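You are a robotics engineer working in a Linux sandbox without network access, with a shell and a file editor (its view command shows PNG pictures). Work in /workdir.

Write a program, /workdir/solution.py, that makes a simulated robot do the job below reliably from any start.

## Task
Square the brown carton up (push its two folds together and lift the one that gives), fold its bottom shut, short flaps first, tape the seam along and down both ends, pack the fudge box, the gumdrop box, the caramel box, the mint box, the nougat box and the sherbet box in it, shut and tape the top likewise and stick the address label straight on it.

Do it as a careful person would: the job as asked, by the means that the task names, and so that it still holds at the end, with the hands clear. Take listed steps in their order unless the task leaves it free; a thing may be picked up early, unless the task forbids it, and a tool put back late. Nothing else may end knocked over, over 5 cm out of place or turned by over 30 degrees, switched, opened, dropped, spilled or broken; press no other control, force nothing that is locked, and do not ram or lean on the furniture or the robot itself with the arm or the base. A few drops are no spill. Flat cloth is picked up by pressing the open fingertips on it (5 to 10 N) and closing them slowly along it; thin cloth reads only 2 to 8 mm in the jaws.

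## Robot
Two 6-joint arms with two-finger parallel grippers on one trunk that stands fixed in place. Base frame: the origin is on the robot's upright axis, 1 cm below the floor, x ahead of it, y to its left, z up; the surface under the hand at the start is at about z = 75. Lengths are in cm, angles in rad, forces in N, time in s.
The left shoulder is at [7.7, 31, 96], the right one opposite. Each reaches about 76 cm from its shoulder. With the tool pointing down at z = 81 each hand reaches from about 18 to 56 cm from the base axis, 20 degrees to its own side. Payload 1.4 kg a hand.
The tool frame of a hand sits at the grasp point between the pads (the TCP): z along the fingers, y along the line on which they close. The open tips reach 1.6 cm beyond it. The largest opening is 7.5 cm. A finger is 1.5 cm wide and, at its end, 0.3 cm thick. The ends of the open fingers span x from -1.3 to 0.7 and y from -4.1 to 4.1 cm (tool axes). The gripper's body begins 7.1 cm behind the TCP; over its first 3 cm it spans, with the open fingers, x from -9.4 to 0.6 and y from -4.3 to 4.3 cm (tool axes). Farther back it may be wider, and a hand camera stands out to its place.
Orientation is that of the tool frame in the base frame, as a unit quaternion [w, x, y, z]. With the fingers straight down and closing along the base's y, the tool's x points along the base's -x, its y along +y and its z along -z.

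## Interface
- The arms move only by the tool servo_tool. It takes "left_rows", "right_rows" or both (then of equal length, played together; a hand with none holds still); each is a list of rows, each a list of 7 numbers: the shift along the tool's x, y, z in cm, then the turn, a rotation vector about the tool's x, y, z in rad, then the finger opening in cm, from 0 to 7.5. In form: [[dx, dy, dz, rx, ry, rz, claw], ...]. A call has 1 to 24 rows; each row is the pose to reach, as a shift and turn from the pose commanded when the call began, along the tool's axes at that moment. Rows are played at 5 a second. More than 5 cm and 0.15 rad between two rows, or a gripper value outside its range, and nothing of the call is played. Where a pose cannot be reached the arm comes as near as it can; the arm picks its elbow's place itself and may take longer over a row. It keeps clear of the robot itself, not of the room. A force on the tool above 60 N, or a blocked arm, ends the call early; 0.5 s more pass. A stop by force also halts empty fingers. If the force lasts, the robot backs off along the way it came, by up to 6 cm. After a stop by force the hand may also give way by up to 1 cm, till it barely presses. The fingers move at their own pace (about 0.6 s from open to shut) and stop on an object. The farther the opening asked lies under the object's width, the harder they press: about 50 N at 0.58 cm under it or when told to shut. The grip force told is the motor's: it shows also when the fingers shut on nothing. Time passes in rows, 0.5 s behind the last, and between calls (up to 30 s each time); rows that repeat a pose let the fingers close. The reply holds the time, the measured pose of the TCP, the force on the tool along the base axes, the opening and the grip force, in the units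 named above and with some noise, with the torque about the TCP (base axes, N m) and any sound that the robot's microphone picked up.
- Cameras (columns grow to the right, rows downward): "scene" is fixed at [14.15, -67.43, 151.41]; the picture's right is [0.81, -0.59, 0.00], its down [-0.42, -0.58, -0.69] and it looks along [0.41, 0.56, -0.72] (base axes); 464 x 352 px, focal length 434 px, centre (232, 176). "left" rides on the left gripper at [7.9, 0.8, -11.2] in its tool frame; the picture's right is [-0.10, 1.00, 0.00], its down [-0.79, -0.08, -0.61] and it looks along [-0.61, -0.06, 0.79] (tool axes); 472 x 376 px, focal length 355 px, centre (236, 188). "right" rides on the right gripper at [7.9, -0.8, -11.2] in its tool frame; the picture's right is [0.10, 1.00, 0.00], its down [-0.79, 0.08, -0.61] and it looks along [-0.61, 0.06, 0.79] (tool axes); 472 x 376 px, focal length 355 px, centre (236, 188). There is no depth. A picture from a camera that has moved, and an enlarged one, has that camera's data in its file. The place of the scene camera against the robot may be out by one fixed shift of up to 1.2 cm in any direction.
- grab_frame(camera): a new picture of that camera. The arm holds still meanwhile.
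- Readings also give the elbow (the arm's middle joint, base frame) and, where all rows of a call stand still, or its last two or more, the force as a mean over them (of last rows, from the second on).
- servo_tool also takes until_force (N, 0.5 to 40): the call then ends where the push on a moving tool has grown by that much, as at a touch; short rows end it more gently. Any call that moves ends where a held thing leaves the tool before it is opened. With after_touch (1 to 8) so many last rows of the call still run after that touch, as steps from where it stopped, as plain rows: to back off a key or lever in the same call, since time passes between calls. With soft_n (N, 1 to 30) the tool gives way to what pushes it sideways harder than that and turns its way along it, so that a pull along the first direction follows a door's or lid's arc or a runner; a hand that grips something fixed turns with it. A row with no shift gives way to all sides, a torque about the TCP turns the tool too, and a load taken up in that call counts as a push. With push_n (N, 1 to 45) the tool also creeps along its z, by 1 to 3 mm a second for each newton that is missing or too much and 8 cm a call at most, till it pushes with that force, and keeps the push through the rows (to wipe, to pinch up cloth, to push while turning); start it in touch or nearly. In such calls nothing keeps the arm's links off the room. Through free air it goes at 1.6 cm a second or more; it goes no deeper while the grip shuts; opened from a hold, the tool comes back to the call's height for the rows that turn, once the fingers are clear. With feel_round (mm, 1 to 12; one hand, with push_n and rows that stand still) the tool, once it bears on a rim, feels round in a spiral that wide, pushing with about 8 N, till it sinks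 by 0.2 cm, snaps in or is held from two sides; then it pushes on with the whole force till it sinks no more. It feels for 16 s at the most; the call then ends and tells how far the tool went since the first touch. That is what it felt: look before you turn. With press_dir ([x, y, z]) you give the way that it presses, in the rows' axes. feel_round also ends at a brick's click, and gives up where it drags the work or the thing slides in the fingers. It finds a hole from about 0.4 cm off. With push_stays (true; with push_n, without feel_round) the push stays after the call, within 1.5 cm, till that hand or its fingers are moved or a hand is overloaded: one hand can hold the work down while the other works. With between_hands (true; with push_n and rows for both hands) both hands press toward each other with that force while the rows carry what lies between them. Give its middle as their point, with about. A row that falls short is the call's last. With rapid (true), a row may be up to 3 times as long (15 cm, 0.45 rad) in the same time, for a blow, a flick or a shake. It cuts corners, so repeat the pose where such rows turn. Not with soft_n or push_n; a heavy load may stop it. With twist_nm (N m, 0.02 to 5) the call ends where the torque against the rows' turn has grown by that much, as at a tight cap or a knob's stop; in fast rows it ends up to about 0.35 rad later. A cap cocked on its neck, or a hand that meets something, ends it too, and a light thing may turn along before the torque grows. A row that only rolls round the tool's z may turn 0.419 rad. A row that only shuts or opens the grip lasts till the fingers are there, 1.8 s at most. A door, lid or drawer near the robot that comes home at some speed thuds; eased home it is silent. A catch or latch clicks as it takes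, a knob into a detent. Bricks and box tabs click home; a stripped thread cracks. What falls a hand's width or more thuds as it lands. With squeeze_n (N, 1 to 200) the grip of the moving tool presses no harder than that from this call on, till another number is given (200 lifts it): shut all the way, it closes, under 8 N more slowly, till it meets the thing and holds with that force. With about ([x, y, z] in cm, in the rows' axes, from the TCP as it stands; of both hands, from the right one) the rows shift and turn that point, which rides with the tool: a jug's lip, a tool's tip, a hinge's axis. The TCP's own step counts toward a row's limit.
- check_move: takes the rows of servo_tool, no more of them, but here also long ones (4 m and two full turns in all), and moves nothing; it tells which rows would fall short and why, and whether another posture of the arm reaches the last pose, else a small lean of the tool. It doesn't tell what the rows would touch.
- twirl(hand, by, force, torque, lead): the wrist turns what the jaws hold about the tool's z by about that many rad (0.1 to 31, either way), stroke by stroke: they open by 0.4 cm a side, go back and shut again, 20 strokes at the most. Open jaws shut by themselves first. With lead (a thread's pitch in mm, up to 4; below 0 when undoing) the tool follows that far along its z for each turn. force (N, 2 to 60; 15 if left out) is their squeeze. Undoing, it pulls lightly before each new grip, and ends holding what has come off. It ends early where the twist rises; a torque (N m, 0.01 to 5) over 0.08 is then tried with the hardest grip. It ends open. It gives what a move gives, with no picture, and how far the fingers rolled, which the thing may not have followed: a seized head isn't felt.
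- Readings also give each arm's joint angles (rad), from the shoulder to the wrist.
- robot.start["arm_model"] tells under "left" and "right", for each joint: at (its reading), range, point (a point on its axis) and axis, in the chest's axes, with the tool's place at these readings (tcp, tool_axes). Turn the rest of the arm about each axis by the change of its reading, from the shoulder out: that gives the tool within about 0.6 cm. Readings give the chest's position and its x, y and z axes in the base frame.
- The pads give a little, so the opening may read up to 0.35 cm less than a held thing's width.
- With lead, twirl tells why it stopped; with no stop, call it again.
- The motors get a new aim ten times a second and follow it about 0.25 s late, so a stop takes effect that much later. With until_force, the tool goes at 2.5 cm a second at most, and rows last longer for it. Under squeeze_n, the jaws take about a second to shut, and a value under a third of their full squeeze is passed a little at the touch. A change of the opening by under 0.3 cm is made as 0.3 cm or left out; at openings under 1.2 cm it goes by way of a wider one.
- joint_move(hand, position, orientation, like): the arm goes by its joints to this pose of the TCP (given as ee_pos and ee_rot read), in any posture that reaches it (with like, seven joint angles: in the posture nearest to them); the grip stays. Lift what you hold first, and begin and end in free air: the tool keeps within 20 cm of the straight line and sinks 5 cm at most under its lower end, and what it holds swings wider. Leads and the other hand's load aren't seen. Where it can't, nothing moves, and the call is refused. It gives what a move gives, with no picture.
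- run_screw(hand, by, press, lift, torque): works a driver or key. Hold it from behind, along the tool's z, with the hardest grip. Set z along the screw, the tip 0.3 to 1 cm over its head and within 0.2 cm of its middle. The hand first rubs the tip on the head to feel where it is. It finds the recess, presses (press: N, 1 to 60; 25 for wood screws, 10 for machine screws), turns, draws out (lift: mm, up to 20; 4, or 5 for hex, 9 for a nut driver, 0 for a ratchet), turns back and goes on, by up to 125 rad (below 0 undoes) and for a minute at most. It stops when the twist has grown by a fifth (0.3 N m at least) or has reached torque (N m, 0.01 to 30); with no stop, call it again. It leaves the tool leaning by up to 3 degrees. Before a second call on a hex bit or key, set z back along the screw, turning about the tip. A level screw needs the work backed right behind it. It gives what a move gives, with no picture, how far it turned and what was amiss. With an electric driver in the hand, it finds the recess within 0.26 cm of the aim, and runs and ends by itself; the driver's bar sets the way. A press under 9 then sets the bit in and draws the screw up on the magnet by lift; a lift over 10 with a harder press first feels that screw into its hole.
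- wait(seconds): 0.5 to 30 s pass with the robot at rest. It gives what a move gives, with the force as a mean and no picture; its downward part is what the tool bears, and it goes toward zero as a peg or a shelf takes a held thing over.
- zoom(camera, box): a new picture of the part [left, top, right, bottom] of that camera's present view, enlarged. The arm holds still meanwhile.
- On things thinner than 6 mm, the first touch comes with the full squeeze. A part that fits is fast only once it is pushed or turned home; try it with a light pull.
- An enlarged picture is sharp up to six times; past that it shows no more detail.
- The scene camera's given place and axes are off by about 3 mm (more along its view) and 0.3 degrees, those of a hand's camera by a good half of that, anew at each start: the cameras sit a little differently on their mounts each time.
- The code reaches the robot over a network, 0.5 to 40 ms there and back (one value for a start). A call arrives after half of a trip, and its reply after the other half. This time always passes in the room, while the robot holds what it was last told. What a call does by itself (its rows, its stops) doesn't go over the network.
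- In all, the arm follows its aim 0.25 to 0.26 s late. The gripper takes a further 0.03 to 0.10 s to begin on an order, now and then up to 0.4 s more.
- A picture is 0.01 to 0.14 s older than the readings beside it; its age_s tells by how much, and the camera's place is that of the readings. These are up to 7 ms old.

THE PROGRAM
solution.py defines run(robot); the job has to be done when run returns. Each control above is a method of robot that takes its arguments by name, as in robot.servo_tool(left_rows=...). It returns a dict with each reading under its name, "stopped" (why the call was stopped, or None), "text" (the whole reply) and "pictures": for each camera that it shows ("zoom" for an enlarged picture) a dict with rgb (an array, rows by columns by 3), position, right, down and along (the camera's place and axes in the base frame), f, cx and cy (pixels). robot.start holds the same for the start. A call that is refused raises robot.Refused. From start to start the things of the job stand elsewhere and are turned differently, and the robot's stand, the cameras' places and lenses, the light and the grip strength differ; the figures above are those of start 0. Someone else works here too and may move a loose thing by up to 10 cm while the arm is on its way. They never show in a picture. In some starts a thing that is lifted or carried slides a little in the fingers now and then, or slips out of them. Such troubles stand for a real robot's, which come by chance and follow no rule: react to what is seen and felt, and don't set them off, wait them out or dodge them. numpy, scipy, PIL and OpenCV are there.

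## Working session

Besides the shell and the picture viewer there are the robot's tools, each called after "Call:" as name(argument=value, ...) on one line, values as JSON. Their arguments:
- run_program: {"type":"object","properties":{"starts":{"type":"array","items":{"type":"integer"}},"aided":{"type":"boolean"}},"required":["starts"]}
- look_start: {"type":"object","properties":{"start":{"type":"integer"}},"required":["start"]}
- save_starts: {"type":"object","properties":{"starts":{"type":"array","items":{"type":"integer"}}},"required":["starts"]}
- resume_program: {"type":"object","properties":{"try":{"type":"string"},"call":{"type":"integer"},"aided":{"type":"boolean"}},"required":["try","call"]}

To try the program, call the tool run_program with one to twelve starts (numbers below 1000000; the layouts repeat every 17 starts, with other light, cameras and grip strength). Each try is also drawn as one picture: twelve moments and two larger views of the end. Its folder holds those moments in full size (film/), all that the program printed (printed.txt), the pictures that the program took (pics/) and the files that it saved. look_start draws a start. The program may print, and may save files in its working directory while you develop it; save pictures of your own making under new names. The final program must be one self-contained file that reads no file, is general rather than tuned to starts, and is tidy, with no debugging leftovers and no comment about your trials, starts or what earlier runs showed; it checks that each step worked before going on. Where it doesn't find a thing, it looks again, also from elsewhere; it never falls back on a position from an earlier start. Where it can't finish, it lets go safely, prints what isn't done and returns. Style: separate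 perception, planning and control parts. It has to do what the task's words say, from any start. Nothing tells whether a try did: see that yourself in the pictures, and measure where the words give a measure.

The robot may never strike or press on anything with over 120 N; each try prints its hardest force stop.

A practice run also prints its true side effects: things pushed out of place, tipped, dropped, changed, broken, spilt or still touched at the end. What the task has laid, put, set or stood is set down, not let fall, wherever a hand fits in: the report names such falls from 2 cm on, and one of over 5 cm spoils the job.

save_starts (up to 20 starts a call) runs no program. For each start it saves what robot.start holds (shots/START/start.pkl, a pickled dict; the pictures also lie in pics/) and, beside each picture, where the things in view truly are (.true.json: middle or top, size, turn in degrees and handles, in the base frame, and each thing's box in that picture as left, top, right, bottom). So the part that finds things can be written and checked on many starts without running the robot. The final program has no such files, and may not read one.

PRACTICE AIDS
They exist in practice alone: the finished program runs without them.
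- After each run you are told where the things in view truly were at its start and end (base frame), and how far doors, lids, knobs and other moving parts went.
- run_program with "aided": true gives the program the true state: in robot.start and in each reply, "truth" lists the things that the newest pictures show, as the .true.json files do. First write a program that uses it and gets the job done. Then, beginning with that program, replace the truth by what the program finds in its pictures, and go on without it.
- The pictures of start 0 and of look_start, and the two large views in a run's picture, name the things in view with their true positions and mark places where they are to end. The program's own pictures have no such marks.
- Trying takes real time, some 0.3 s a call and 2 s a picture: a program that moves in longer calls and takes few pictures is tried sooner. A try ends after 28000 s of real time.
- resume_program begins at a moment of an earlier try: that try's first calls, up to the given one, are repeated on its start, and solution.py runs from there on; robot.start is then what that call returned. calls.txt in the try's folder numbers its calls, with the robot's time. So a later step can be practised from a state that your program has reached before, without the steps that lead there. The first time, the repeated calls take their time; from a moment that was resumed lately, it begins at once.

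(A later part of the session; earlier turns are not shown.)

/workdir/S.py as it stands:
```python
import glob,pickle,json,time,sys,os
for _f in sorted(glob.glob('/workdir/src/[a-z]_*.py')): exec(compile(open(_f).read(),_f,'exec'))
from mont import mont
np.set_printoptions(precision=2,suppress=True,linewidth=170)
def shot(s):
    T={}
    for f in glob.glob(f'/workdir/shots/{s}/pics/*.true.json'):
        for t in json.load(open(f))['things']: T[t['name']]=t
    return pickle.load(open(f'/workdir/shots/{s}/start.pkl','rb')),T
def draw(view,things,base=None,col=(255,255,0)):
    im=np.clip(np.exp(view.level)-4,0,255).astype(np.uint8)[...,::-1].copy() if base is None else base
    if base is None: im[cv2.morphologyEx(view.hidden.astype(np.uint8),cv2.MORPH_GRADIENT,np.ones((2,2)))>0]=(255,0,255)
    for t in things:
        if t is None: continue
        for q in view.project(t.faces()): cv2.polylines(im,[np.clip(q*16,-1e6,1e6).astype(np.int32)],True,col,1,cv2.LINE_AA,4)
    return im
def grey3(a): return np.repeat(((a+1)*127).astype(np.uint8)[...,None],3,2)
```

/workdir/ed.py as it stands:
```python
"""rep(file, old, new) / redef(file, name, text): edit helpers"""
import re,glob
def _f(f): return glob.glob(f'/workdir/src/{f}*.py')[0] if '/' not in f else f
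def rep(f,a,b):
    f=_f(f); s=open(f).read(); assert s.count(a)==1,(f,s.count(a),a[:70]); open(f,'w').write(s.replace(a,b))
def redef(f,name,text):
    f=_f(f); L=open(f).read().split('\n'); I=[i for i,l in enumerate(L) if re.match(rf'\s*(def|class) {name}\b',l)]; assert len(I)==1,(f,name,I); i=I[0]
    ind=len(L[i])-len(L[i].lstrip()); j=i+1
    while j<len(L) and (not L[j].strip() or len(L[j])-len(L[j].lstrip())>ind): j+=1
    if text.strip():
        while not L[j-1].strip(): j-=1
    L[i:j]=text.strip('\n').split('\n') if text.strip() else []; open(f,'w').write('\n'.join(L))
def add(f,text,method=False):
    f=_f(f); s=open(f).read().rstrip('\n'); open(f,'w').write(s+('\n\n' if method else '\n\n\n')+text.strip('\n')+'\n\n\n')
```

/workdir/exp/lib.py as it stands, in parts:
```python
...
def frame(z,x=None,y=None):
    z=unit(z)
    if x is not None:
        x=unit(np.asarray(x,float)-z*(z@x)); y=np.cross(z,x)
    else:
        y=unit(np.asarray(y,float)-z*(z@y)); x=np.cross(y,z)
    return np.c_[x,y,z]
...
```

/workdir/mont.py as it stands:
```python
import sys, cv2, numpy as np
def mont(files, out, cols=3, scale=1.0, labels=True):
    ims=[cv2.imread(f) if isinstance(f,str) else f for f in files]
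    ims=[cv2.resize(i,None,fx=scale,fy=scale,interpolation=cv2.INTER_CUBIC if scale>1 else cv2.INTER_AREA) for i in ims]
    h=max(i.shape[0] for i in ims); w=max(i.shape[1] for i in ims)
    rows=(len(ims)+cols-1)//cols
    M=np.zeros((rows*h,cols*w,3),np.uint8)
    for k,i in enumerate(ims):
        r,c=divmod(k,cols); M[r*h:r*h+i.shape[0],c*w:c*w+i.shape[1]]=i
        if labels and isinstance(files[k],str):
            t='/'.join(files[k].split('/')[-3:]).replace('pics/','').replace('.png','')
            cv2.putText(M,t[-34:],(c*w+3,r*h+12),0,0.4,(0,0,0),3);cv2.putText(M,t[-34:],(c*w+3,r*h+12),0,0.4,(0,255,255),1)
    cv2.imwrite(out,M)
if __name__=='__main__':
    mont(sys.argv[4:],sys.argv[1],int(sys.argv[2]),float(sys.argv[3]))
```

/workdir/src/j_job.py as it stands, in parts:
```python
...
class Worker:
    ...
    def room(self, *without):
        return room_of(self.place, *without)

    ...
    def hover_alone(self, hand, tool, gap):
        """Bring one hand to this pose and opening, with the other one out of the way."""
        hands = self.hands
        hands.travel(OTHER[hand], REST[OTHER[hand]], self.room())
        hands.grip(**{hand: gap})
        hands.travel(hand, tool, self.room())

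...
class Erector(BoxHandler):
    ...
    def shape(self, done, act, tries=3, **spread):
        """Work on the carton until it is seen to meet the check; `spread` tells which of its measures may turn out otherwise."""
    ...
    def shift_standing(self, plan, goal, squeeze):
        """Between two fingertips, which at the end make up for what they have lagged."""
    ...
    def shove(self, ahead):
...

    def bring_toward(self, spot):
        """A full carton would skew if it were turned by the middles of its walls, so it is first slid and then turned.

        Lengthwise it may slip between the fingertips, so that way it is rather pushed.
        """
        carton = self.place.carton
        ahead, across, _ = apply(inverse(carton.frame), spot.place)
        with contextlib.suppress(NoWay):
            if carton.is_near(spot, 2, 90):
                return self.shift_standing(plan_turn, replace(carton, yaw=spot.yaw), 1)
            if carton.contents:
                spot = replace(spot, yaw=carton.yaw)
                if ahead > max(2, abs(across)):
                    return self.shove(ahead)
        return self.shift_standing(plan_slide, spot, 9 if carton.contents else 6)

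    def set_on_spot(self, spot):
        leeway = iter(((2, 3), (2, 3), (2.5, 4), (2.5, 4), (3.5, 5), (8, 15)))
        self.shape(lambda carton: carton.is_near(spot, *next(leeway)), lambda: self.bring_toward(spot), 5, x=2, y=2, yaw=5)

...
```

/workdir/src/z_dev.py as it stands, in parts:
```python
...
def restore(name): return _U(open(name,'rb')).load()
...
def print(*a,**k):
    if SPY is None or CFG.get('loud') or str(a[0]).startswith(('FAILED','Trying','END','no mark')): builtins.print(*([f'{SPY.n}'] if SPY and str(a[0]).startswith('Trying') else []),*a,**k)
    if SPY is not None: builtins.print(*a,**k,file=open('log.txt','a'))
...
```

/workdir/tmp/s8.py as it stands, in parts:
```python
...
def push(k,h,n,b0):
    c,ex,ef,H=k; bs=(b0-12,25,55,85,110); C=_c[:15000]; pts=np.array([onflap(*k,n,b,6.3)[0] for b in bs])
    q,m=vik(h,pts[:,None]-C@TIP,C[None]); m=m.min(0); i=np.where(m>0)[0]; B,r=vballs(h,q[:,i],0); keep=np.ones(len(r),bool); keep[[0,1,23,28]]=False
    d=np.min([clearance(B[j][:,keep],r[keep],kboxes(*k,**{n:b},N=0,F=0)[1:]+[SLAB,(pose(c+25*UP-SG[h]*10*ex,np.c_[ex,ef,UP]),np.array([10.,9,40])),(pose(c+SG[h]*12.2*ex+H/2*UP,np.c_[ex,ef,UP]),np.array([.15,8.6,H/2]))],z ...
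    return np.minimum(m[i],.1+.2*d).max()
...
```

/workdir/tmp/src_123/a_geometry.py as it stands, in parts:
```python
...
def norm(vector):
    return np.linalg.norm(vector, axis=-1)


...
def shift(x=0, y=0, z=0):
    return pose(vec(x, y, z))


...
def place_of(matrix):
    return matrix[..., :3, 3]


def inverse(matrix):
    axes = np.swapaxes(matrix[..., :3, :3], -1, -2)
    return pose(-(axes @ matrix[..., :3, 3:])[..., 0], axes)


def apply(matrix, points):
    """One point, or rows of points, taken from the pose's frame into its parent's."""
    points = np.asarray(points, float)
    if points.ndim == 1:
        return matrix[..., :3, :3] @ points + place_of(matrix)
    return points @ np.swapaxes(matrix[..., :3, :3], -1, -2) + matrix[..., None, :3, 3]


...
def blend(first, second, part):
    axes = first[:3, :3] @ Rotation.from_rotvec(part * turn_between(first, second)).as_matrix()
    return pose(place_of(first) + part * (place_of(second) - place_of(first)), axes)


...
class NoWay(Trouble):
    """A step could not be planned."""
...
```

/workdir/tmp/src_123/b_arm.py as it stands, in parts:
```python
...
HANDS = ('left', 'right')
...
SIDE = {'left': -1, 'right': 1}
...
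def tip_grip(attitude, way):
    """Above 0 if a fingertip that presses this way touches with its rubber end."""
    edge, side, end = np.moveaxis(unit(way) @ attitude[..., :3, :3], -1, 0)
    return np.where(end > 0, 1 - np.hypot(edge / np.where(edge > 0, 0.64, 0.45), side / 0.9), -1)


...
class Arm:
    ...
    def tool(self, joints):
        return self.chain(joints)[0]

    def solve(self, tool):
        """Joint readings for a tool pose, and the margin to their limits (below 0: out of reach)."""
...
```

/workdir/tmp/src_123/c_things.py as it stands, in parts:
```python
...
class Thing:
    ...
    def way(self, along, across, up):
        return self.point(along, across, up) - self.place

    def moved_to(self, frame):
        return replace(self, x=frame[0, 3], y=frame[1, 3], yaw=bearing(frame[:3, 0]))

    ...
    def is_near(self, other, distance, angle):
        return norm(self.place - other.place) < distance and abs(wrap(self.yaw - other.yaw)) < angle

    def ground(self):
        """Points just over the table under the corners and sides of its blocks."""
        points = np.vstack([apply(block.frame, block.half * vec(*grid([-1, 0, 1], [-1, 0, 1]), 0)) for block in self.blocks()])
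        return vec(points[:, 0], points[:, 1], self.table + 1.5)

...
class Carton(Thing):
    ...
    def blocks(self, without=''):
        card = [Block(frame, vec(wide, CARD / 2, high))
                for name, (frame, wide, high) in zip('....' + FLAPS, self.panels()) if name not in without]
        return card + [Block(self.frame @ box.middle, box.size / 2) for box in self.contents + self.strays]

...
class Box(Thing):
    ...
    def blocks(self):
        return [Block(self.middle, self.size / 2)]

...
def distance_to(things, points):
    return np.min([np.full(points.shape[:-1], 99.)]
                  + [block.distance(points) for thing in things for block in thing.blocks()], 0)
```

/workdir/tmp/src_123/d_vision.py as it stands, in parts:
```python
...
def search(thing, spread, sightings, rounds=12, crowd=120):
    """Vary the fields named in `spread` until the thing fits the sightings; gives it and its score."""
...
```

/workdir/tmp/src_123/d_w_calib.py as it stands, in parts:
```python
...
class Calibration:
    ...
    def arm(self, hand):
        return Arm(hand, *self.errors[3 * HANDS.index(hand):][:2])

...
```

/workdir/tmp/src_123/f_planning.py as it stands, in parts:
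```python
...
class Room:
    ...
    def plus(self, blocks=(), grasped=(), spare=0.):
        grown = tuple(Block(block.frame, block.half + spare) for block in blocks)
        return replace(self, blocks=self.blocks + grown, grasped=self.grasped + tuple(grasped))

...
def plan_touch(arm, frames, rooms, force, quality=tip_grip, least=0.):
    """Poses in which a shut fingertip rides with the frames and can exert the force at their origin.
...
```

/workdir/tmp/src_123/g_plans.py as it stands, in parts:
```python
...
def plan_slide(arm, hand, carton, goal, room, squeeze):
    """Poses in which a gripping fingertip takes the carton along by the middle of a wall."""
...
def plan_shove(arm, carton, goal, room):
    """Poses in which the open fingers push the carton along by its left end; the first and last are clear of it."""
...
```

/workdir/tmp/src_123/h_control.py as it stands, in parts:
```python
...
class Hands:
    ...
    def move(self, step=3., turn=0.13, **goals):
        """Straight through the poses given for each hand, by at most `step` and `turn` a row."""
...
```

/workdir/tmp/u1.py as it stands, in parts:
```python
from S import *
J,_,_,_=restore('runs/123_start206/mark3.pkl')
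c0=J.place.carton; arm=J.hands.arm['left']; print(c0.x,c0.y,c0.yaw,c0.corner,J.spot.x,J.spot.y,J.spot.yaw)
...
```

```bash
cd /workdir && export PYTHONPATH=$PYTHONPATH:.:tmp OMP_NUM_THREADS=1 OPENBLAS_NUM_THREADS=1 && cat > tmp/u2.py <<'E'
import glob,re,sys
for d in sorted(sum((glob.glob(f'runs/{a}_start*') for a in sys.argv[1:]),[]),key=lambda d:int(d.split('start')[1])%17):
    try: T=open(d+'/log.txt').read()
    except: continue
    if '#16 ' not in T: continue
    a,b=T.split('#16 ',1); o=[re.findall(r'see(\(.*?\))',a)[-1]] if 'see(' in a else []
    for l in b.split('\n'):
        if 'take_flap' in l or '#17' in l: break
        if 'take_between_tips' in l: x=float(l.split('l tip ')[1].split()[0]); o.append('turn' if abs(x)>4 else 'slide')
        if 'shove:5' in l: o.append('SHOVE')
        if 'see(' in l: o.append(re.search(r'see(\(.*?\))',l)[1])
    print(int(d.split('start')[1])%17,d[5:8],d[14:],' '.join(re.sub(r'\.\d','',x) for x in o))
E
python tmp/u2.py 119 122 123 125; cat > tmp/u3.py <<'E'
from S import *
for s in (215,217):
    J=restore(f'runs/125_start{s}/fail.pkl'); c=J.place.carton; g=replace(J.top_spot,yaw=c.yaw)
    for h in HANDS:
        p=plan_slide(J.hands.arm[h],h,c,g,J.room(c),9); print(s,h,tip_grip(p[1],SIDE[h]*c.way(0,1,0)).round(2),(c.frame[:3,:3].T@p[1][:3,:3]).T.round(2).tolist())
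    for far in (2,4,8):
        goal=c.moved_to(c.frame@shift(far)); arm=J.hands.arm['left']
        try: plan_shove(arm,c,goal,J.room(c)); print('shove ok')
        except NoWay: print('no shove',end=' ')
        for hgt in (3,5,8):
          ways=c,c,goal,goal; fr=[w.frame@shift(-w.end-o,0,hgt) for w,o in zip(ways,(3,0,0,3))]
          try: p=plan_touch(arm,fr,[J.room(c).plus(w.blocks()) for w in ways],6*X,tip_lead); print(hgt,(c.frame[:3,:3].T@p[1][:3,2]).round(2),arm.solve(p)[1].min().round(2),end=' ')
          except NoWay: print(hgt,'none',end=' ')
        print()
E
python tmp/u3.py; grep -n "^ATTITUDES\|^FINGERTIP\|^JOINT_RANGE\|^STIFF" -A1 src/*.py
```

```text
0 123 204 (43,5,-33) slide (47,-6,-33) turn (47,-6,-35)
1 119 188 (44,7,-30) slide (46,-6,-28) turn (46,-6,-38)
1 122 171 (47,8,-32) slide (47,-7,-26) turn (47,-7,-37)
1 122 188 (44,6,-31) slide (46,-6,-25) turn (46,-6,-39)
1 123 205 (45,6,-30) slide (44,-5,-32) turn (44,-5,-39)
1 123 188 (45,7,-30) slide (46,-6,-29) turn (46,-6,-38)
1 125 222 (45,5,-29) slide (46,-6,-24) turn (47,-7,-38)
2 119 189 (43,5,-32) slide (41,-5,-20) turn (41,-5,-42)
3 119 173 (44,5,-31) slide (45,-11,-27) turn (44,-11,-48) turn (43,-11,-39)
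3 119 190 (45,6,-38) slide (43,-10,-39) turn (43,-10,-41)
3 122 173 (44,5,-30) slide (45,-11,-26) turn (44,-11,-47) turn (44,-11,-39)
3 123 173 (43,4,-31) slide (44,-11,-27) turn (44,-11,-46)
4 119 191 (44,4,-32) slide (42,-5,-26) slide (44,-6,-20) turn (43,-6,-41)
4 123 208 (46,4,-36) slide (43,-8,-27) turn (43,-8,-44)
5 119 192 (44,6,-34) slide (44,-5,-32) slide (45,-6,-25) turn (45,-6,-37)
5 123 209 (45,6,-32) slide (46,-6,-27) turn (46,-7,-40)
6 119 193 (44,7,-30) slide (45,-9,-31) turn (45,-9,-40)
6 119 142 (44,7,-24) slide (45,-6,-21) turn (45,-7,-41)
6 122 193 (44,7,-29) slide (46,-6,-30) turn (46,-6,-38)
6 122 142 (45,6,-27) slide (45,-6,-28) turn (45,-6,-41)
7 122 194 (42,5,-29) slide (43,-15,-27) turn (43,-15,-47)
7 123 194 (44,6,-33) slide (43,-14,-29) turn (43,-14,-45)
8 119 195 (44,4,-34) slide (44,-6,-26) turn (44,-5,-36)
8 123 212 (44,5,-33) slide (43,-6,-27) turn (43,-6,-42)
9 122 196 (43,7,-29) slide (45,-6,-28) turn (46,-5,-32) turn (46,-5,-35)
10 122 197 (45,2,-35) slide (47,-6,-35)
10 125 214 (42,2,-35) slide (42,-3,-34) slide (42,-3,-34) slide (42,-3,-34) slide (42,-3,-34) slide (42,-3,-34)
11 122 198 (44,7,-25) slide (44,-15,-21) turn (44,-15,-46)
11 123 198 (44,8,-26) slide (43,-15,-18) turn (44,-14,-48)
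11 125 215 (39,11,-24) slide (34,-12,-39) slide (36,-12,-35) slide (36,-12,-36) slide (37,-12,-37) slide (37,-12,-39)
12 122 199 (42,5,-31) slide (46,-6,-26) turn (46,-7,-41)
13 122 200 (46,5,-31) slide (46,-6,-26) turn (46,-6,-38)
13 125 217 (45,5,-28) slide (42,-5,-22) slide (42,-4,-22) slide (42,-4,-22) slide (42,-4,-22) slide (42,-4,-22)
14 122 201 (44,6,-29) slide (46,-11,-24) turn (47,-12,-36) turn (48,-12,-39)
15 123 202 (42,4,-33) slide (44,-2,-31) turn (43,-2,-38)
16 123 203 (44,8,-28) slide (45,-6,-21) turn (46,-6,-34)
215 left 0.25 [[-0.74, -0.24, -0.62], [0.41, 0.58, -0.71], [0.53, -0.78, -0.33]]
215 right 0.22 [[-0.91, 0.2, 0.37], [0.4, 0.64, 0.65], [-0.11, 0.74, -0.66]]
no shove 3 [ 0.34 -0.92 -0.21] 0.15 5 [ 0.55 -0.48 -0.69] 0.14 8 [ 0.63 -0.62 -0.46] 0.12 
no shove 3 [ 0.34 -0.92 -0.21] 0.15 5 [ 0.55 -0.48 -0.69] 0.14 8 [ 0.34 -0.92 -0.21] 0.31 
no shove 3 [ 0.34 -0.92 -0.21] 0.15 5 [ 0.55 -0.48 -0.69] 0.14 8 [ 0.34 -0.92 -0.21] 0.31 
217 left 0.45 [[-0.76, 0.08, -0.64], [0.6, 0.47, -0.65], [0.25, -0.88, -0.41]]
217 right 0.65 [[-1.0, -0.02, -0.0], [-0.01, 0.31, 0.95], [-0.01, 0.95, -0.31]]
no shove 3 [ 0.48 -0.53 -0.7 ] 0.08 5 [ 0.55 -0.48 -0.69] 0.06 8 [ 0.62 -0.46 -0.63] 0.11 
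no shove 3 [ 0.48 -0.53 -0.7 ] 0.08 5 [ 0.55 -0.48 -0.69] 0.06 8 [ 0.62 -0.46 -0.63] 0.11 
no shove 3 [ 0.48 -0.53 -0.7 ] 0.08 5 [ 0.55 -0.48 -0.69] 0.06 8 [ 0.62 -0.46 -0.63] 0.11 
src/b_arm.py:8:JOINT_RANGE = np.array([[-2.58, -1.535, 0.035, -1.535, -1.535, -2.059],
src/b_arm.py-9-                        [2.58, 2.059, 3.054, 1.535, 1.535, 2.059]])
src/b_arm.py:10:STIFFNESS = np.array([8000, 8000, 8000, 1000, 1000, 1000.])     # N cm per rad
src/b_arm.py-11-FRICTION = np.radians([0.24, 0.1, 0.55, 0.45, 0.37, 0.36])      # how far a moving joint trails its aim
--
src/b_arm.py:16:FINGERTIP = np.array([-0.3, 0, 1.6])
src/b_arm.py-17-OPEN = 7.5
--
src/f_planning.py:5:ATTITUDES = pose(axes=Rotation.random(24000, random_state=1).as_matrix())
src/f_planning.py:6:ATTITUDES = ATTITUDES[ATTITUDES[:, 2, 2] < 0.1]         # the fingers never need to point up
src/f_planning.py-7-
```

```bash
cd /workdir && export PYTHONPATH=$PYTHONPATH:.:tmp OMP_NUM_THREADS=1 OPENBLAS_NUM_THREADS=1 && grep -l "shove:" runs/1[12]*/log.txt | head -5; grep -n "set_on_spot\|shove" src/*.py tmp/dry_more.py dry.py | cut -c1-170; cat > tmp/u4.py <<'E'
from S import *
def ps(arm,c,goal,room,force=7,h=4):
    sense=np.sign(apply(inverse(c.frame),goal.place)[0]); ways=c,c,goal,goal
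    fr=[w.frame@shift(-sense*(w.end+o),0,h) for w,o in zip(ways,(3,0,0,3))]; rooms=[room.plus(w.blocks()) for w in ways]
    for tag,k in (('G',dict(least=.2)),('g',{}),('l',dict(quality=tip_lead))):
        try: p=plan_touch(arm,fr,rooms,force*sense*X,**k); return tag+'%02d'%(100*arm.solve(p)[1].min())
        except NoWay: pass
    return '---'
J=restore('runs/125_start217/fail.pkl'); c0=J.place.carton
for yaw in (-20,-32,-45):
    for y in (3,-5,-14):
        o=[]
        for x in (32,36,40,44):
            c=J.place.carton=replace(c0,x=x,y=y,yaw=yaw); o.append(ps(J.hands.arm['left'],c,c.moved_to(c.frame@shift(min(10,48-x))),J.room(c)))
        for x in (46,50):
            c=J.place.carton=replace(c0,x=x,y=y,yaw=yaw); o.append('R'+ps(J.hands.arm['right'],c,c.moved_to(c.frame@shift(-4)),J.room(c)))
        print(yaw,y,*o)
J=restore('runs/123_start206/mark3.pkl')[0]; c=J.place.carton; g=c.moved_to(c.frame@shift(8)); print(ps(J.hands.arm['left'],c,g,J.room(c)))
try: plan_shove(J.hands.arm['left'],c,g,J.room(c)); print('old ok')
except NoWay: print('old no')
E
time python tmp/u4.py
```

```text
src/g_plans.py:233:def plan_shove(arm, carton, goal, room):
src/j_job.py:508:            self.shape(lambda carton: carton.y < 7.5, lambda: self.shove(min(12, self.place.carton.y - 3.5)), 2, y=3, corner=4)
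src/j_job.py:540:    def shove(self, ahead):
src/j_job.py:543:        hover, _, end, clear = plan_shove(hands.arm['left'], carton, goal, self.room(carton))
src/j_job.py:563:                    return self.shove(ahead)
src/j_job.py:566:    def set_on_spot(self, spot):
src/j_job.py:573:            self.set_on_spot(self.spot)
src/j_job.py:725:        self.set_on_spot(self.top_spot)
src/j_job.py:748:        self.set_on_spot(spot)
src/j_job.py:752:        """If a press fails and shoves the carton away, it begins again with the crease and goes on with the next kind of press."""
src/j_job.py:833:            return self.set_on_spot(self.packing_spot)
src/j_job.py:950:        self.set_on_spot(spot)
src/j_job.py:1037:            self.set_on_spot(self.top_spot.moved_to(self.top_spot.frame @ shift(-4)))
-20 3 --- --- --- g17 Rl18 Rl00
-20 -5 --- --- --- g35 Rl18 Rl05
-20 -14 --- --- --- g61 Rl02 R---
-32 3 --- --- g22 G11 Rg00 Rl23
-32 -5 --- --- g21 G27 Rg09 Rl23
-32 -14 --- --- g01 G54 Rl19 Rl10
-45 3 l06 g28 G30 G43 Rg21 Rg16
-45 -5 --- g21 G22 G39 Rg19 Rg19
-45 -14 l03 g25 G44 G30 Rl24 Rl25
G38
old ok
real	0m3.044s
user	0m2.490s
sys	0m0.312s
```

```bash
cd /workdir && export PYTHONPATH=$PYTHONPATH:.:tmp OMP_NUM_THREADS=1 OPENBLAS_NUM_THREADS=1 && python - <<'E'
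from ed import *
redef('g_','plan_shove','''def plan_shove(arm, carton, ahead, room):
    """Poses in which a fingertip pushes the carton along, low down in the middle of an end; the first and last are clear of it."""
    sense, ways = np.sign(ahead), [carton.moved_to(carton.frame @ shift(far)) for far in (0, 0, ahead, ahead)]
    rooms = [room.plus(way.blocks()) for way in ways]
    for force, up, quality in itertools.product((7, 3), (4, 6), (tip_grip, tip_lead)):
        with contextlib.suppress(NoWay):
            frames = [way.frame @ shift(-sense * (way.end + out), 0, up) for way, out in zip(ways, (3, 0.2, 0.2, 3))]
            return plan_touch(arm, frames, rooms, force * sense * X, quality)
    raise NoWay('there is no way to push the carton along')
''')
redef('j_','shove','''    def shove(self, ahead):
        """The soft arm lags by as much as the carton's friction makes it, so its aim is put forward till it has arrived."""
        hands, carton, hand = self.hands, self.place.carton, 'left' if ahead > 0 else 'right'
        hover, touch, end, clear = plan_shove(hands.arm[hand], carton, ahead, self.room(carton))
        self.hover_alone(hand, hover, 0)
        self.place.carton, trim = carton.moved_to(carton.frame @ shift(ahead)), np.eye(4)
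        for part in (*np.linspace(0, 1, int(abs(ahead) / 3) + 2), 1, 1):
            goal = blend(touch, end, part)
            hands.move(**{hand: goal @ trim}, step=0.7)
            if norm(place_of(end - hands.tool(hand))) < 0.5 or norm(place_of(trim)) > 9:
                break
            trim = trim @ inverse(hands.tool(hand)) @ goal
        hands.move(**{hand: hands.tool(hand) @ inverse(end) @ clear}, step=1.2)
''')
redef('j_','bring_toward','''    def bring_toward(self, spot):
        """A full carton would skew if it were turned by the middles of its walls, so it is slid and turned separately.

        Lengthwise it may slip between the fingertips and so stray toward the robot. What it lacks that way is made up by a push.
        """
        carton = self.place.carton
        ahead, across, _ = apply(inverse(carton.frame), spot.place)
        behind = carton.contents and (abs(ahead) > 2 * abs(across) or (carton.x < 39 and ahead > 3))
        with contextlib.suppress(NoWay):
            if carton.is_near(spot, 2, 90) or (behind and not carton.is_near(spot, np.inf, 7)):
                return self.shift_standing(plan_turn, replace(carton, yaw=spot.yaw), 1)
        with contextlib.suppress(NoWay):
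            if behind:
                return self.shove(min(ahead, 12))
        if carton.contents:
            part = 1 / max(1, abs(ahead) / 9.5, -carton.way(0, across, 0)[0] / max(3, carton.x - 36))
            spot = carton.moved_to(carton.frame @ shift(part * ahead, part * across))
        return self.shift_standing(plan_slide, spot, 9 if carton.contents else 6)
''')
redef('j_','set_on_spot','''    def set_on_spot(self, spot):
        leeway = iter((*[(2, 3)] * 2, *[(2.5, 4)] * 3, *[(3.5, 5)] * 3, (8, 15)))
        self.shape(lambda carton: carton.is_near(spot, *next(leeway)), lambda: self.bring_toward(spot), 8, x=2, y=2, yaw=5)
''')
E
./build; ./show blend; cat > tmp/u5.py <<'E'
from S import *
import glob,sys
seen=set()
for f in ['runs/125_start215/mark16.pkl']+sorted(glob.glob('runs/12[235]_start*/mark16.pkl'))[::-1]:
  s=int(f.split('start')[1].split('/')[0])
  if s in seen: continue
  seen.add(s); O=[]
  for eff in (0.15,):
    J=restore(f)[0]; o=[]
    def ss(plan,goal,sq):
        c=J.place.carton
        for h in HANDS: plan(J.hands.arm[h],h,c,goal,J.room(c),sq)
        a,b,_=apply(inverse(c.frame),goal.place)
        J.place.carton=c.moved_to(goal.frame) if plan is plan_turn else c.moved_to(c.frame@shift(np.clip(a,-eff*abs(b),eff*abs(b)),b)); o.append('T' if plan is plan_turn else 's')
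    def sh(a):
        c=J.place.carton; plan_shove(J.hands.arm['left' if a>0 else 'right'],c,a,J.room(c)); J.place.carton=c.moved_to(c.frame@shift(a)); o.append('P')
    J.shift_standing,J.shove=ss,sh
    for i in range(9):
        c=J.place.carton; o.append('(%d,%d,%d|%d)'%(c.x,c.y,c.yaw,distance_to([J.place.board,J.place.label],c.ground()).min()))
        if c.is_near(J.top_spot,2,3): break
        try: J.bring_toward(J.top_spot)
        except NoWay: o.append('NOWAY'); break
    else: o.append('FAIL')
    print(s%17,s,''.join(o))
E
time python tmp/u5.py
```

```text
# a_geometry.py
def blend(first, second, part):
    axes = first[:3, :3] @ Rotation.from_rotvec(part * turn_between(first, second)).as_matrix()
    return pose(place_of(first) + part * (place_of(second) - place_of(first)), axes)
11 215 (39,11,-23|10)s(37,3,-23|12)T(37,3,-47|12)P(45,-5,-47|3)s(38,-13,-47|9)P(43,-18,-47|4)
1 222 (45,5,-28|21)s(41,-4,-28|21)T(41,-4,-37|21)P(45,-7,-37|16)
13 217 (45,5,-27|15)s(41,-4,-27|17)T(41,-4,-37|17)P(45,-7,-37|13)
10 214 (42,2,-35|22)s(40,-1,-35|24)P(47,-6,-35|17)
8 212 (44,5,-32|9)s(39,-4,-32|12)P(43,-6,-32|9)T(43,-6,-39|9)
5 209 (45,6,-32|11)s(41,-3,-32|15)P(46,-6,-32|11)T(46,-6,-38|11)
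4 208 (46,4,-36|12)s(40,-6,-36|17)P(43,-7,-36|14)T(43,-7,-40|14)
1 205 (45,6,-30|21)s(41,-3,-30|20)T(41,-3,-38|21)P(45,-7,-38|15)
0 204 (43,5,-33|23)s(39,-1,-33|24)P(47,-6,-33|16)T(47,-6,-36|16)
16 203 (44,8,-28|16)s(40,-3,-28|17)T(40,-3,-37|17)P(45,-7,-37|11)
15 202 (42,4,-32|14)s(40,0,-32|11)P(43,-1,-32|8)
11 198 (44,8,-26|6)s(38,-10,-26|10)T(38,-10,-45|10)P(43,-15,-45|5)
7 194 (44,6,-32|6)s(37,-7,-32|12)T(37,-7,-44|12)P(43,-13,-44|7)
1 188 (44,7,-30|21)s(40,-3,-30|21)T(40,-3,-38|22)P(45,-7,-38|16)
3 173 (43,4,-30|12)s(38,-7,-30|16)T(38,-7,-42|15)P(43,-11,-42|9)
14 201 (44,6,-29|23)s(40,-4,-29|23)T(40,-4,-40|24)P(48,-11,-40|13)
13 200 (46,5,-31|14)s(42,-4,-31|17)P(46,-6,-31|13)T(46,-6,-37|13)
12 199 (42,5,-31|12)s(39,-3,-31|15)T(39,-3,-38|14)P(44,-7,-38|9)
10 197 (45,2,-34|19)s(42,-3,-34|22)P(47,-6,-34|17)
9 196 (43,7,-28|20)s(39,-2,-28|24)T(39,-2,-37|24)P(45,-7,-37|18)
6 193 (44,6,-29|12)s(40,-3,-29|16)T(40,-3,-36|16)P(45,-7,-36|11)
1 171 (47,8,-32|18)s(42,-4,-32|20)P(45,-6,-32|16)T(45,-6,-37|16)
6 142 (45,6,-26|12)s(41,-4,-26|16)T(41,-4,-37|15)P(44,-7,-37|12)
real	0m4.511s
user	0m4.241s
sys	0m0.233s
```

```bash
cd /workdir && sed -n 17,62p runs/125_start222/log.txt | cut -c1-150; ./show fetch_box nudge_box drag_box tow_box sliding_ways plan_drag plan_tow plan_nudge plan_box_nudge
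```

```text
   124 . move_box:10 | l tip -60.1 -2.0 5.9 lag -0.0 -0.2 -0.1 F -0 0 -1 g7.5/0
   130 nougat (66.4,-2.2,81) [8.2 4.6 2.9] (array([ 0.2, -0. , -0.1]), 0, [4.6, 8.3, 2.9])
   133 . drag_box:5 | l tip -12.0 19.1 3.5 lag -1.2 -2.2 -4.1 F -2 -6 6 g0.0/43
   134 . drag_box:7 | l tip -27.0 16.3 0.8 lag -1.8 -0.8 -1.3 F 2 3 -1 g0.0/44
   135 . drag_box:8 | l tip -26.8 17.6 6.8 lag -0.3 0.2 0.1 F 1 -1 -1 g0.0/44
   149 nougat (66.9,-2.0,81) [8.1 4.5 2.8] (array([ 0.7, -0.1, -0.1]), 0, [4.6, 8.3, 2.9])
   152 nougat (66.3,-1.8,82) [8.2 4.6 2.9] (array([ 0.2,  0.1, -0.1]), 1, [4.6, 8.3, 2.9])
   158 . lower:4 | r tip -10.7 19.2 4.3 lag 0.2 0.1 0.2 F 3 -7 0 g7.5/0
   159 . lower:4 | r tip -10.5 19.1 0.9 lag 0.2 0.2 0.1 F 1 -1 1 g7.5/0
   186 gripped [(7.46, 0.1), (5.19, 2.9)]
   187 . tow_box:7 | r tip -16.0 18.0 1.0 lag -0.4 -0.3 -0.1 F -0 5 2 g4.1/14
   [188] heard: crack
   189 . tow_box:10 | r tip -16.0 17.7 4.0 lag -0.3 -0.0 0.9 F 1 -2 -1 g7.5/0
   195 nougat (66.6,2.4,57) [7.9 4.4 2.8] (array([-0. , -0.1, -0.1]), 0, [4.6, 8.3, 2.9])
   200 nougat (67.1,2.6,56) [8.1 4.5 2.8] (array([ 0.6,  0.1, -0.1]), -1, [4.6, 8.3, 2.9])
   206 . lower:4 | l tip -22.4 22.3 3.8 lag 0.0 0.0 -0.1 F 0 -4 2 g0.0/40
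   207 . lower:4 | l tip -22.3 22.3 1.3 lag 0.1 0.0 -0.2 F -1 -0 1 g0.0/40
   208 . nudge:4 | l tip -19.5 20.8 5.4 lag -0.1 0.1 0.3 F 0 1 -2 g0.0/40
   215 nougat (66.2,0.4,62) [7.9 4.4 2.8] (array([ 0.1, -0.1, -0.1]), 1, [4.6, 8.3, 2.9])
   221 . lower:4 | r tip -14.4 18.5 5.5 lag 0.2 0.1 0.2 F -1 3 1 g7.5/0
   222 . lower:4 | r tip -14.1 18.3 4.8 lag 0.2 0.3 0.4 F 2 -2 2 g7.5/0
   223 . lower:4 | r tip -14.3 18.6 4.5 lag 0.3 0.2 0.3 F -0 -0 -0 g7.5/0
   224 . lower:4 | r tip -14.2 18.5 1.0 lag 0.3 0.3 0.2 F -0 -0 -0 g7.5/0
   258 . take_box:11 | r tip -13.8 17.6 4.9 lag -0.4 1.0 1.9 F 3 -5 -3 g4.2/3
   259 gripped [(7.5, 0.1), (4.16, 3.4)]
   261 . lower:4 | r tip -14.0 -5.0 4.3 lag -0.6 0.5 1.0 F 2 -3 -1 g4.2/4
   262 . lower:4 | r tip -14.7 -4.2 2.1 lag -0.4 0.1 0.6 F 2 -3 -2 g4.2/3
   264 . move_box:10 | r tip -14.4 -4.4 6.7 lag -0.1 -0.1 0.1 F -0 -1 -1 g7.5/0
   272 nougat (43.7,2.5,112) [7.6 4.2 2.7] (array([ 0.3, -0.2, -0.2]), -1, [4.6, 8.3, 2.9])
   277 . lower:4 | l tip -14.2 -3.6 6.5 lag 0.1 0.1 0.0 F 0 2 0 g7.5/0
   278 . lower:4 | l tip -14.2 -3.6 5.7 lag 0.2 0.2 0.3 F 1 1 2 g7.5/0
   279 . lower:4 | l tip -14.2 -3.7 5.1 lag 0.3 0.4 0.5 F -1 -3 1 g7.5/0
   280 . lower:4 | l tip -14.0 -3.3 2.1 lag 0.2 0.2 0.2 F -1 0 2 g7.5/0
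   298 . take_box:11 | l tip -14.5 -4.1 6.8 lag 0.4 0.6 0.9 F 0 -1 -3 g4.2/4
   299 gripped [(4.16, 3.0), (7.46, 0.0)]
   301 . lower:4 | l tip -57.2 -13.4 3.4 lag -0.5 0.9 0.9 F 1 0 1 g4.2/3
   302 . lower:4 | l tip -58.0 -12.2 1.2 lag -0.3 0.5 0.5 F 2 -1 2 g4.2/4
   304 . move_box:10 | l tip -57.7 -12.5 5.8 lag -0.1 0.0 0.1 F -1 2 -3 g7.5/0
   312 sherbet (75.4,9.7,22) [7.4 4.9 3.1] (array([ 0.4,  0.2, -0.1]), 1, [5.0, 7.5, 3.1])
   315 . drag_box:5 | l tip -24.6 27.3 3.8 lag -0.9 -2.9 -5.5 F -1 -6 6 g0.0/44
   317 . drag_box:7 | l tip -26.9 7.2 0.3 lag -0.3 -1.2 -1.5 F 1 3 -1 g0.0/44
   318 . drag_box:8 | l tip -26.5 9.1 7.0 lag 0.1 0.0 0.1 F -0 -0 -2 g0.0/44
   332 sherbet (74.0,9.9,22) [7.5 5.  3.1] (array([ 0.2,  0.1, -0. ]), 1, [5.0, 7.5, 3.1])
   337 sherbet (74.1,10.0,21) [7.4 4.9 3.1] (array([ 0.3,  0.2, -0.1]), 0, [5.0, 7.5, 3.1])
   339 . lower:4 | l tip -23.4 24.1 5.2 lag -0.4 -0.2 -0.6 F -1 -4 2 g7.4/0
   340 . lower:4 | l tip -23.5 25.9 5.0 lag -0.7 -2.3 -4.5 F 0 -0 5 g7.4/0
# j_job.py
    def fetch_box(self, name, busy):
        """Bring a box to where the left hand reaches it well or, failing that, a stage nearer.

        The easiest way is taken; one that has been tried on this box before counts for less.
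        """
        arms, place, box = self.hands.arm, self.place, self.eyes.look_at_box(name)
        ways = {'left': lambda: self.park_box(name, busy),
                'right': lambda: self.move_box(name, 'right', *handover_spots(box, place.carton)),
                'drag': lambda: self.drag_box(name),
                'tow': lambda: self.tow_box(name),
                'nudge': lambda: self.nudge_box(name)}
        ease = {**rate_hands(arms, box, place, self.room_round(box)), 'drag': 0.03, 'tow': -0.3, 'nudge': -0.4}
        for way in sorted(ease, key=lambda way: {'drag': 0.35, 'tow': 0.15}.get(way, 0.07) * self.tried[name, way] - ease[way]):
            self.tried[name, way] += 1
            with contextlib.suppress(NoWay):
                return ways[way]()
            self.tried[name, way] -= 1
        raise NoWay(f'there is no way to get at the {name} box')
# j_job.py
    def nudge_box(self, name):
        self.place.boxes[name] = self.nudge(*plan_box_nudge(self.hands.arm, self.place.boxes[name], self.place))
# j_job.py
    def drag_box(self, name):
        hands, box = self.hands, self.place.boxes[name]
        hand, goal, (hover, *tools, clear) = plan_drag(hands.arm, box, self.place)
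        self.hover_alone(hand, hover, 0)
        tools = pose(place_of(hover - hands.tool(hand))) @ np.array(tools)
        hands.move(**{hand: [tools[0], hands.pressing(hand, tools[0], -self.BEAR * UP)]}, step=0.8)
        self.place.boxes[name] = goal
        hands.move(**{hand: hands.pressing(hand, tools[1:], self.BEAR * (0.4 * unit(goal.place - box.place) - UP))}, step=0.8)
        hands.move(**{hand: [tools[-1], clear]}, step=1.2)
# j_job.py
    def tow_box(self, name):
        hands, box = self.hands, self.place.boxes[name]
        hand, goal, (hover, pick, *tools, clear) = plan_tow(hands.arm, box, self.place)
        self.hover_alone(hand, hover, OPEN)
        if hands.lower(hand, pick, [3.6, 0]) > 1.3 or not hands.grip_gently(hand, (box.width_in(pick), box.size[1]), trials=0):
            raise Trouble(f'the fingers do not catch the {name} box')
        hands.limit_squeeze(hand)
        hands.move(**{hand: tools}, step=0.8)
        self.place.boxes[name] = goal
        hands.grip(**{hand: OPEN})
        hands.move(**{hand: clear})
# g_plans.py
def sliding_ways(arms, box, place):
    """Free, straight ways over the table that bring a box to a handier place, the best first; each is a list of stages."""
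    shoulder, limits = place_of(arms['left'].base), np.outer(box.size[:2], (-0.5, 0.5))
    heading, far = grid(np.arange(0, 360, 10), np.arange(3, 28, 3))
    stages = [replace(box, x=box.x + part * far * cos(heading), y=box.y + part * far * sin(heading)) for part in np.linspace(0, 1, 9)]
    first, *spaces = (distance_to(place.things(box), stage.patch(*limits)).min(1) for stage in stages)
    gain = awkwardness(box, shoulder) - awkwardness(stages[-1], shoulder) - 0.1 * far
    usable = np.flatnonzero((np.min(spaces, 0) > np.minimum(first, 1.2)) & (gain > 1.7) & (place.inside_edges(stages[-1].place) > 5))
    for index in usable[np.argsort(-(gain + 2 * np.minimum(spaces[-1], 3))[usable])]:
        yield [box.moved_to(stage.frame[index]) for stage in stages[::2]]
# g_plans.py
def plan_drag(arms, box, place):
    """A fingertip on a box's top draws it to a handier place: the hand, the box afterwards, and the fingertip's poses.

    The first pose is above the box, and so is the last.
    """
    room = room_of(place, box)
    for way in sliding_ways(arms, box, place):
        tops = [pose(stage.point(0, 0, box.size[2])) for stage in way]
        frames, rooms = [shift(z=4) @ tops[0], *tops, shift(z=4) @ tops[-1]], [room.plus(stage.blocks()) for stage in (box, *way, way[-1])]
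        for hand in HANDS:
            with contextlib.suppress(NoWay):
                return hand, way[-1], plan_touch(arms[hand], frames, rooms, -UP)
    raise NoWay('there is no way to draw the box nearer')
# g_plans.py
def plan_tow(arms, box, place):
    """The same for fingers that catch a box by its end, too askew to lift it."""
    (length, width, _), room = box.size, room_of(place, box)
    along, pitch, flip, skew = grid(np.linspace(-1, 1, 11) * (length / 2 - 0.6), np.arange(-78, 79, 6), [0, 180], np.arange(-42, 43, 6))
    grasps, finger_edges = box_grasps(box, along, pitch, flip, 0, skew), vec(*grid([-1.3, 0.7], [-OPEN / 2, OPEN / 2], np.arange(1.6, -5, -0.8)))
    slack = np.minimum(length / 2 + 0.3 - np.abs(along) - width / 2 * np.abs(sin(skew)) / cos(skew),
                       2 * distance_to([box], apply(box.frame @ grasps, finger_edges)).min(1) - 0.8)
    grasps, merits = grasps[slack > 0], 0.3 * np.minimum(slack[slack > 0], 1.5)
    for hand in HANDS:
        comfort = merits + rate_paths(arms[hand], from_above(box.frame @ grasps, 4), room.plus(grasped=box.blocks()), OPEN, 0)
        usable = np.isfinite(comfort)
        for way in sliding_ways(arms, box, place) if usable.any() else ():
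            frames = [stage.frame for stage in way]
            paths = np.array([shift(z=4) @ frames[0], *frames, shift(z=4) @ frames[-1]]) @ grasps[usable, None]
            with contextlib.suppress(NoWay):
                return hand, way[-1], paths[best_of(comfort[usable] + rate_paths(arms[hand], paths, room, OPEN, 0), 'tow the box')]
    raise NoWay('there is no way to tow the box nearer')
# g_plans.py
def plan_nudge(arms, thing, place, lengths, merit):
    """The push that leaves a thing with the most merit: the hand, the thing afterwards, and the poses of the fingertip.

    The first pose is above the thing, and so is the last.
    """
    room, others, options = room_of(place, thing), place.things(thing), []
    inside = lambda stage: place.inside_edges(apply(stage.frame, stage.footing[0]))
    space = min(0.8, distance_to(others, thing.ground()).min() - 0.1)
    for spot, far in itertools.product(thing.push_spots(), lengths):
        way = [thing.pushed(spot, part * far) for part in np.linspace(0, 1, 4)]
        if distance_to(others, np.vstack([stage.ground() for stage in way])).min() > space and inside(way[-1]) > min(4, inside(thing)):
            options.append((merit(way[-1]), spot, way))
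    for _, spot, way in sorted(options, key=lambda option: -option[0]):
        stages = [thing, thing, *way, way[-1]]
        frames = np.array([stage.frame for stage in stages]) @ spot @ shift([-1.5, -1.5, 0, 0, 0, 0, -1.5], 0, [4.5, 0, 0, 0, 0, 0, 4.5])
        for hand in HANDS:
            with contextlib.suppress(NoWay):
                return hand, way[-1], plan_touch(arms[hand], frames, [room.plus(stage.blocks()) for stage in stages], 0.5 * X, tip_lead)
    raise NoWay(f'there is no way to push the {type(thing).__name__.lower()} within reach')
# g_plans.py
def plan_box_nudge(arms, box, place):
    room, shoulder = room_of(place, box), place_of(arms['left'].base)
    return plan_nudge(arms, box, place, (3, 5, 7.5),
                      lambda goal: max(rate_hands(arms, goal, place, room).values()) - 0.02 * awkwardness(goal, shoulder))
```

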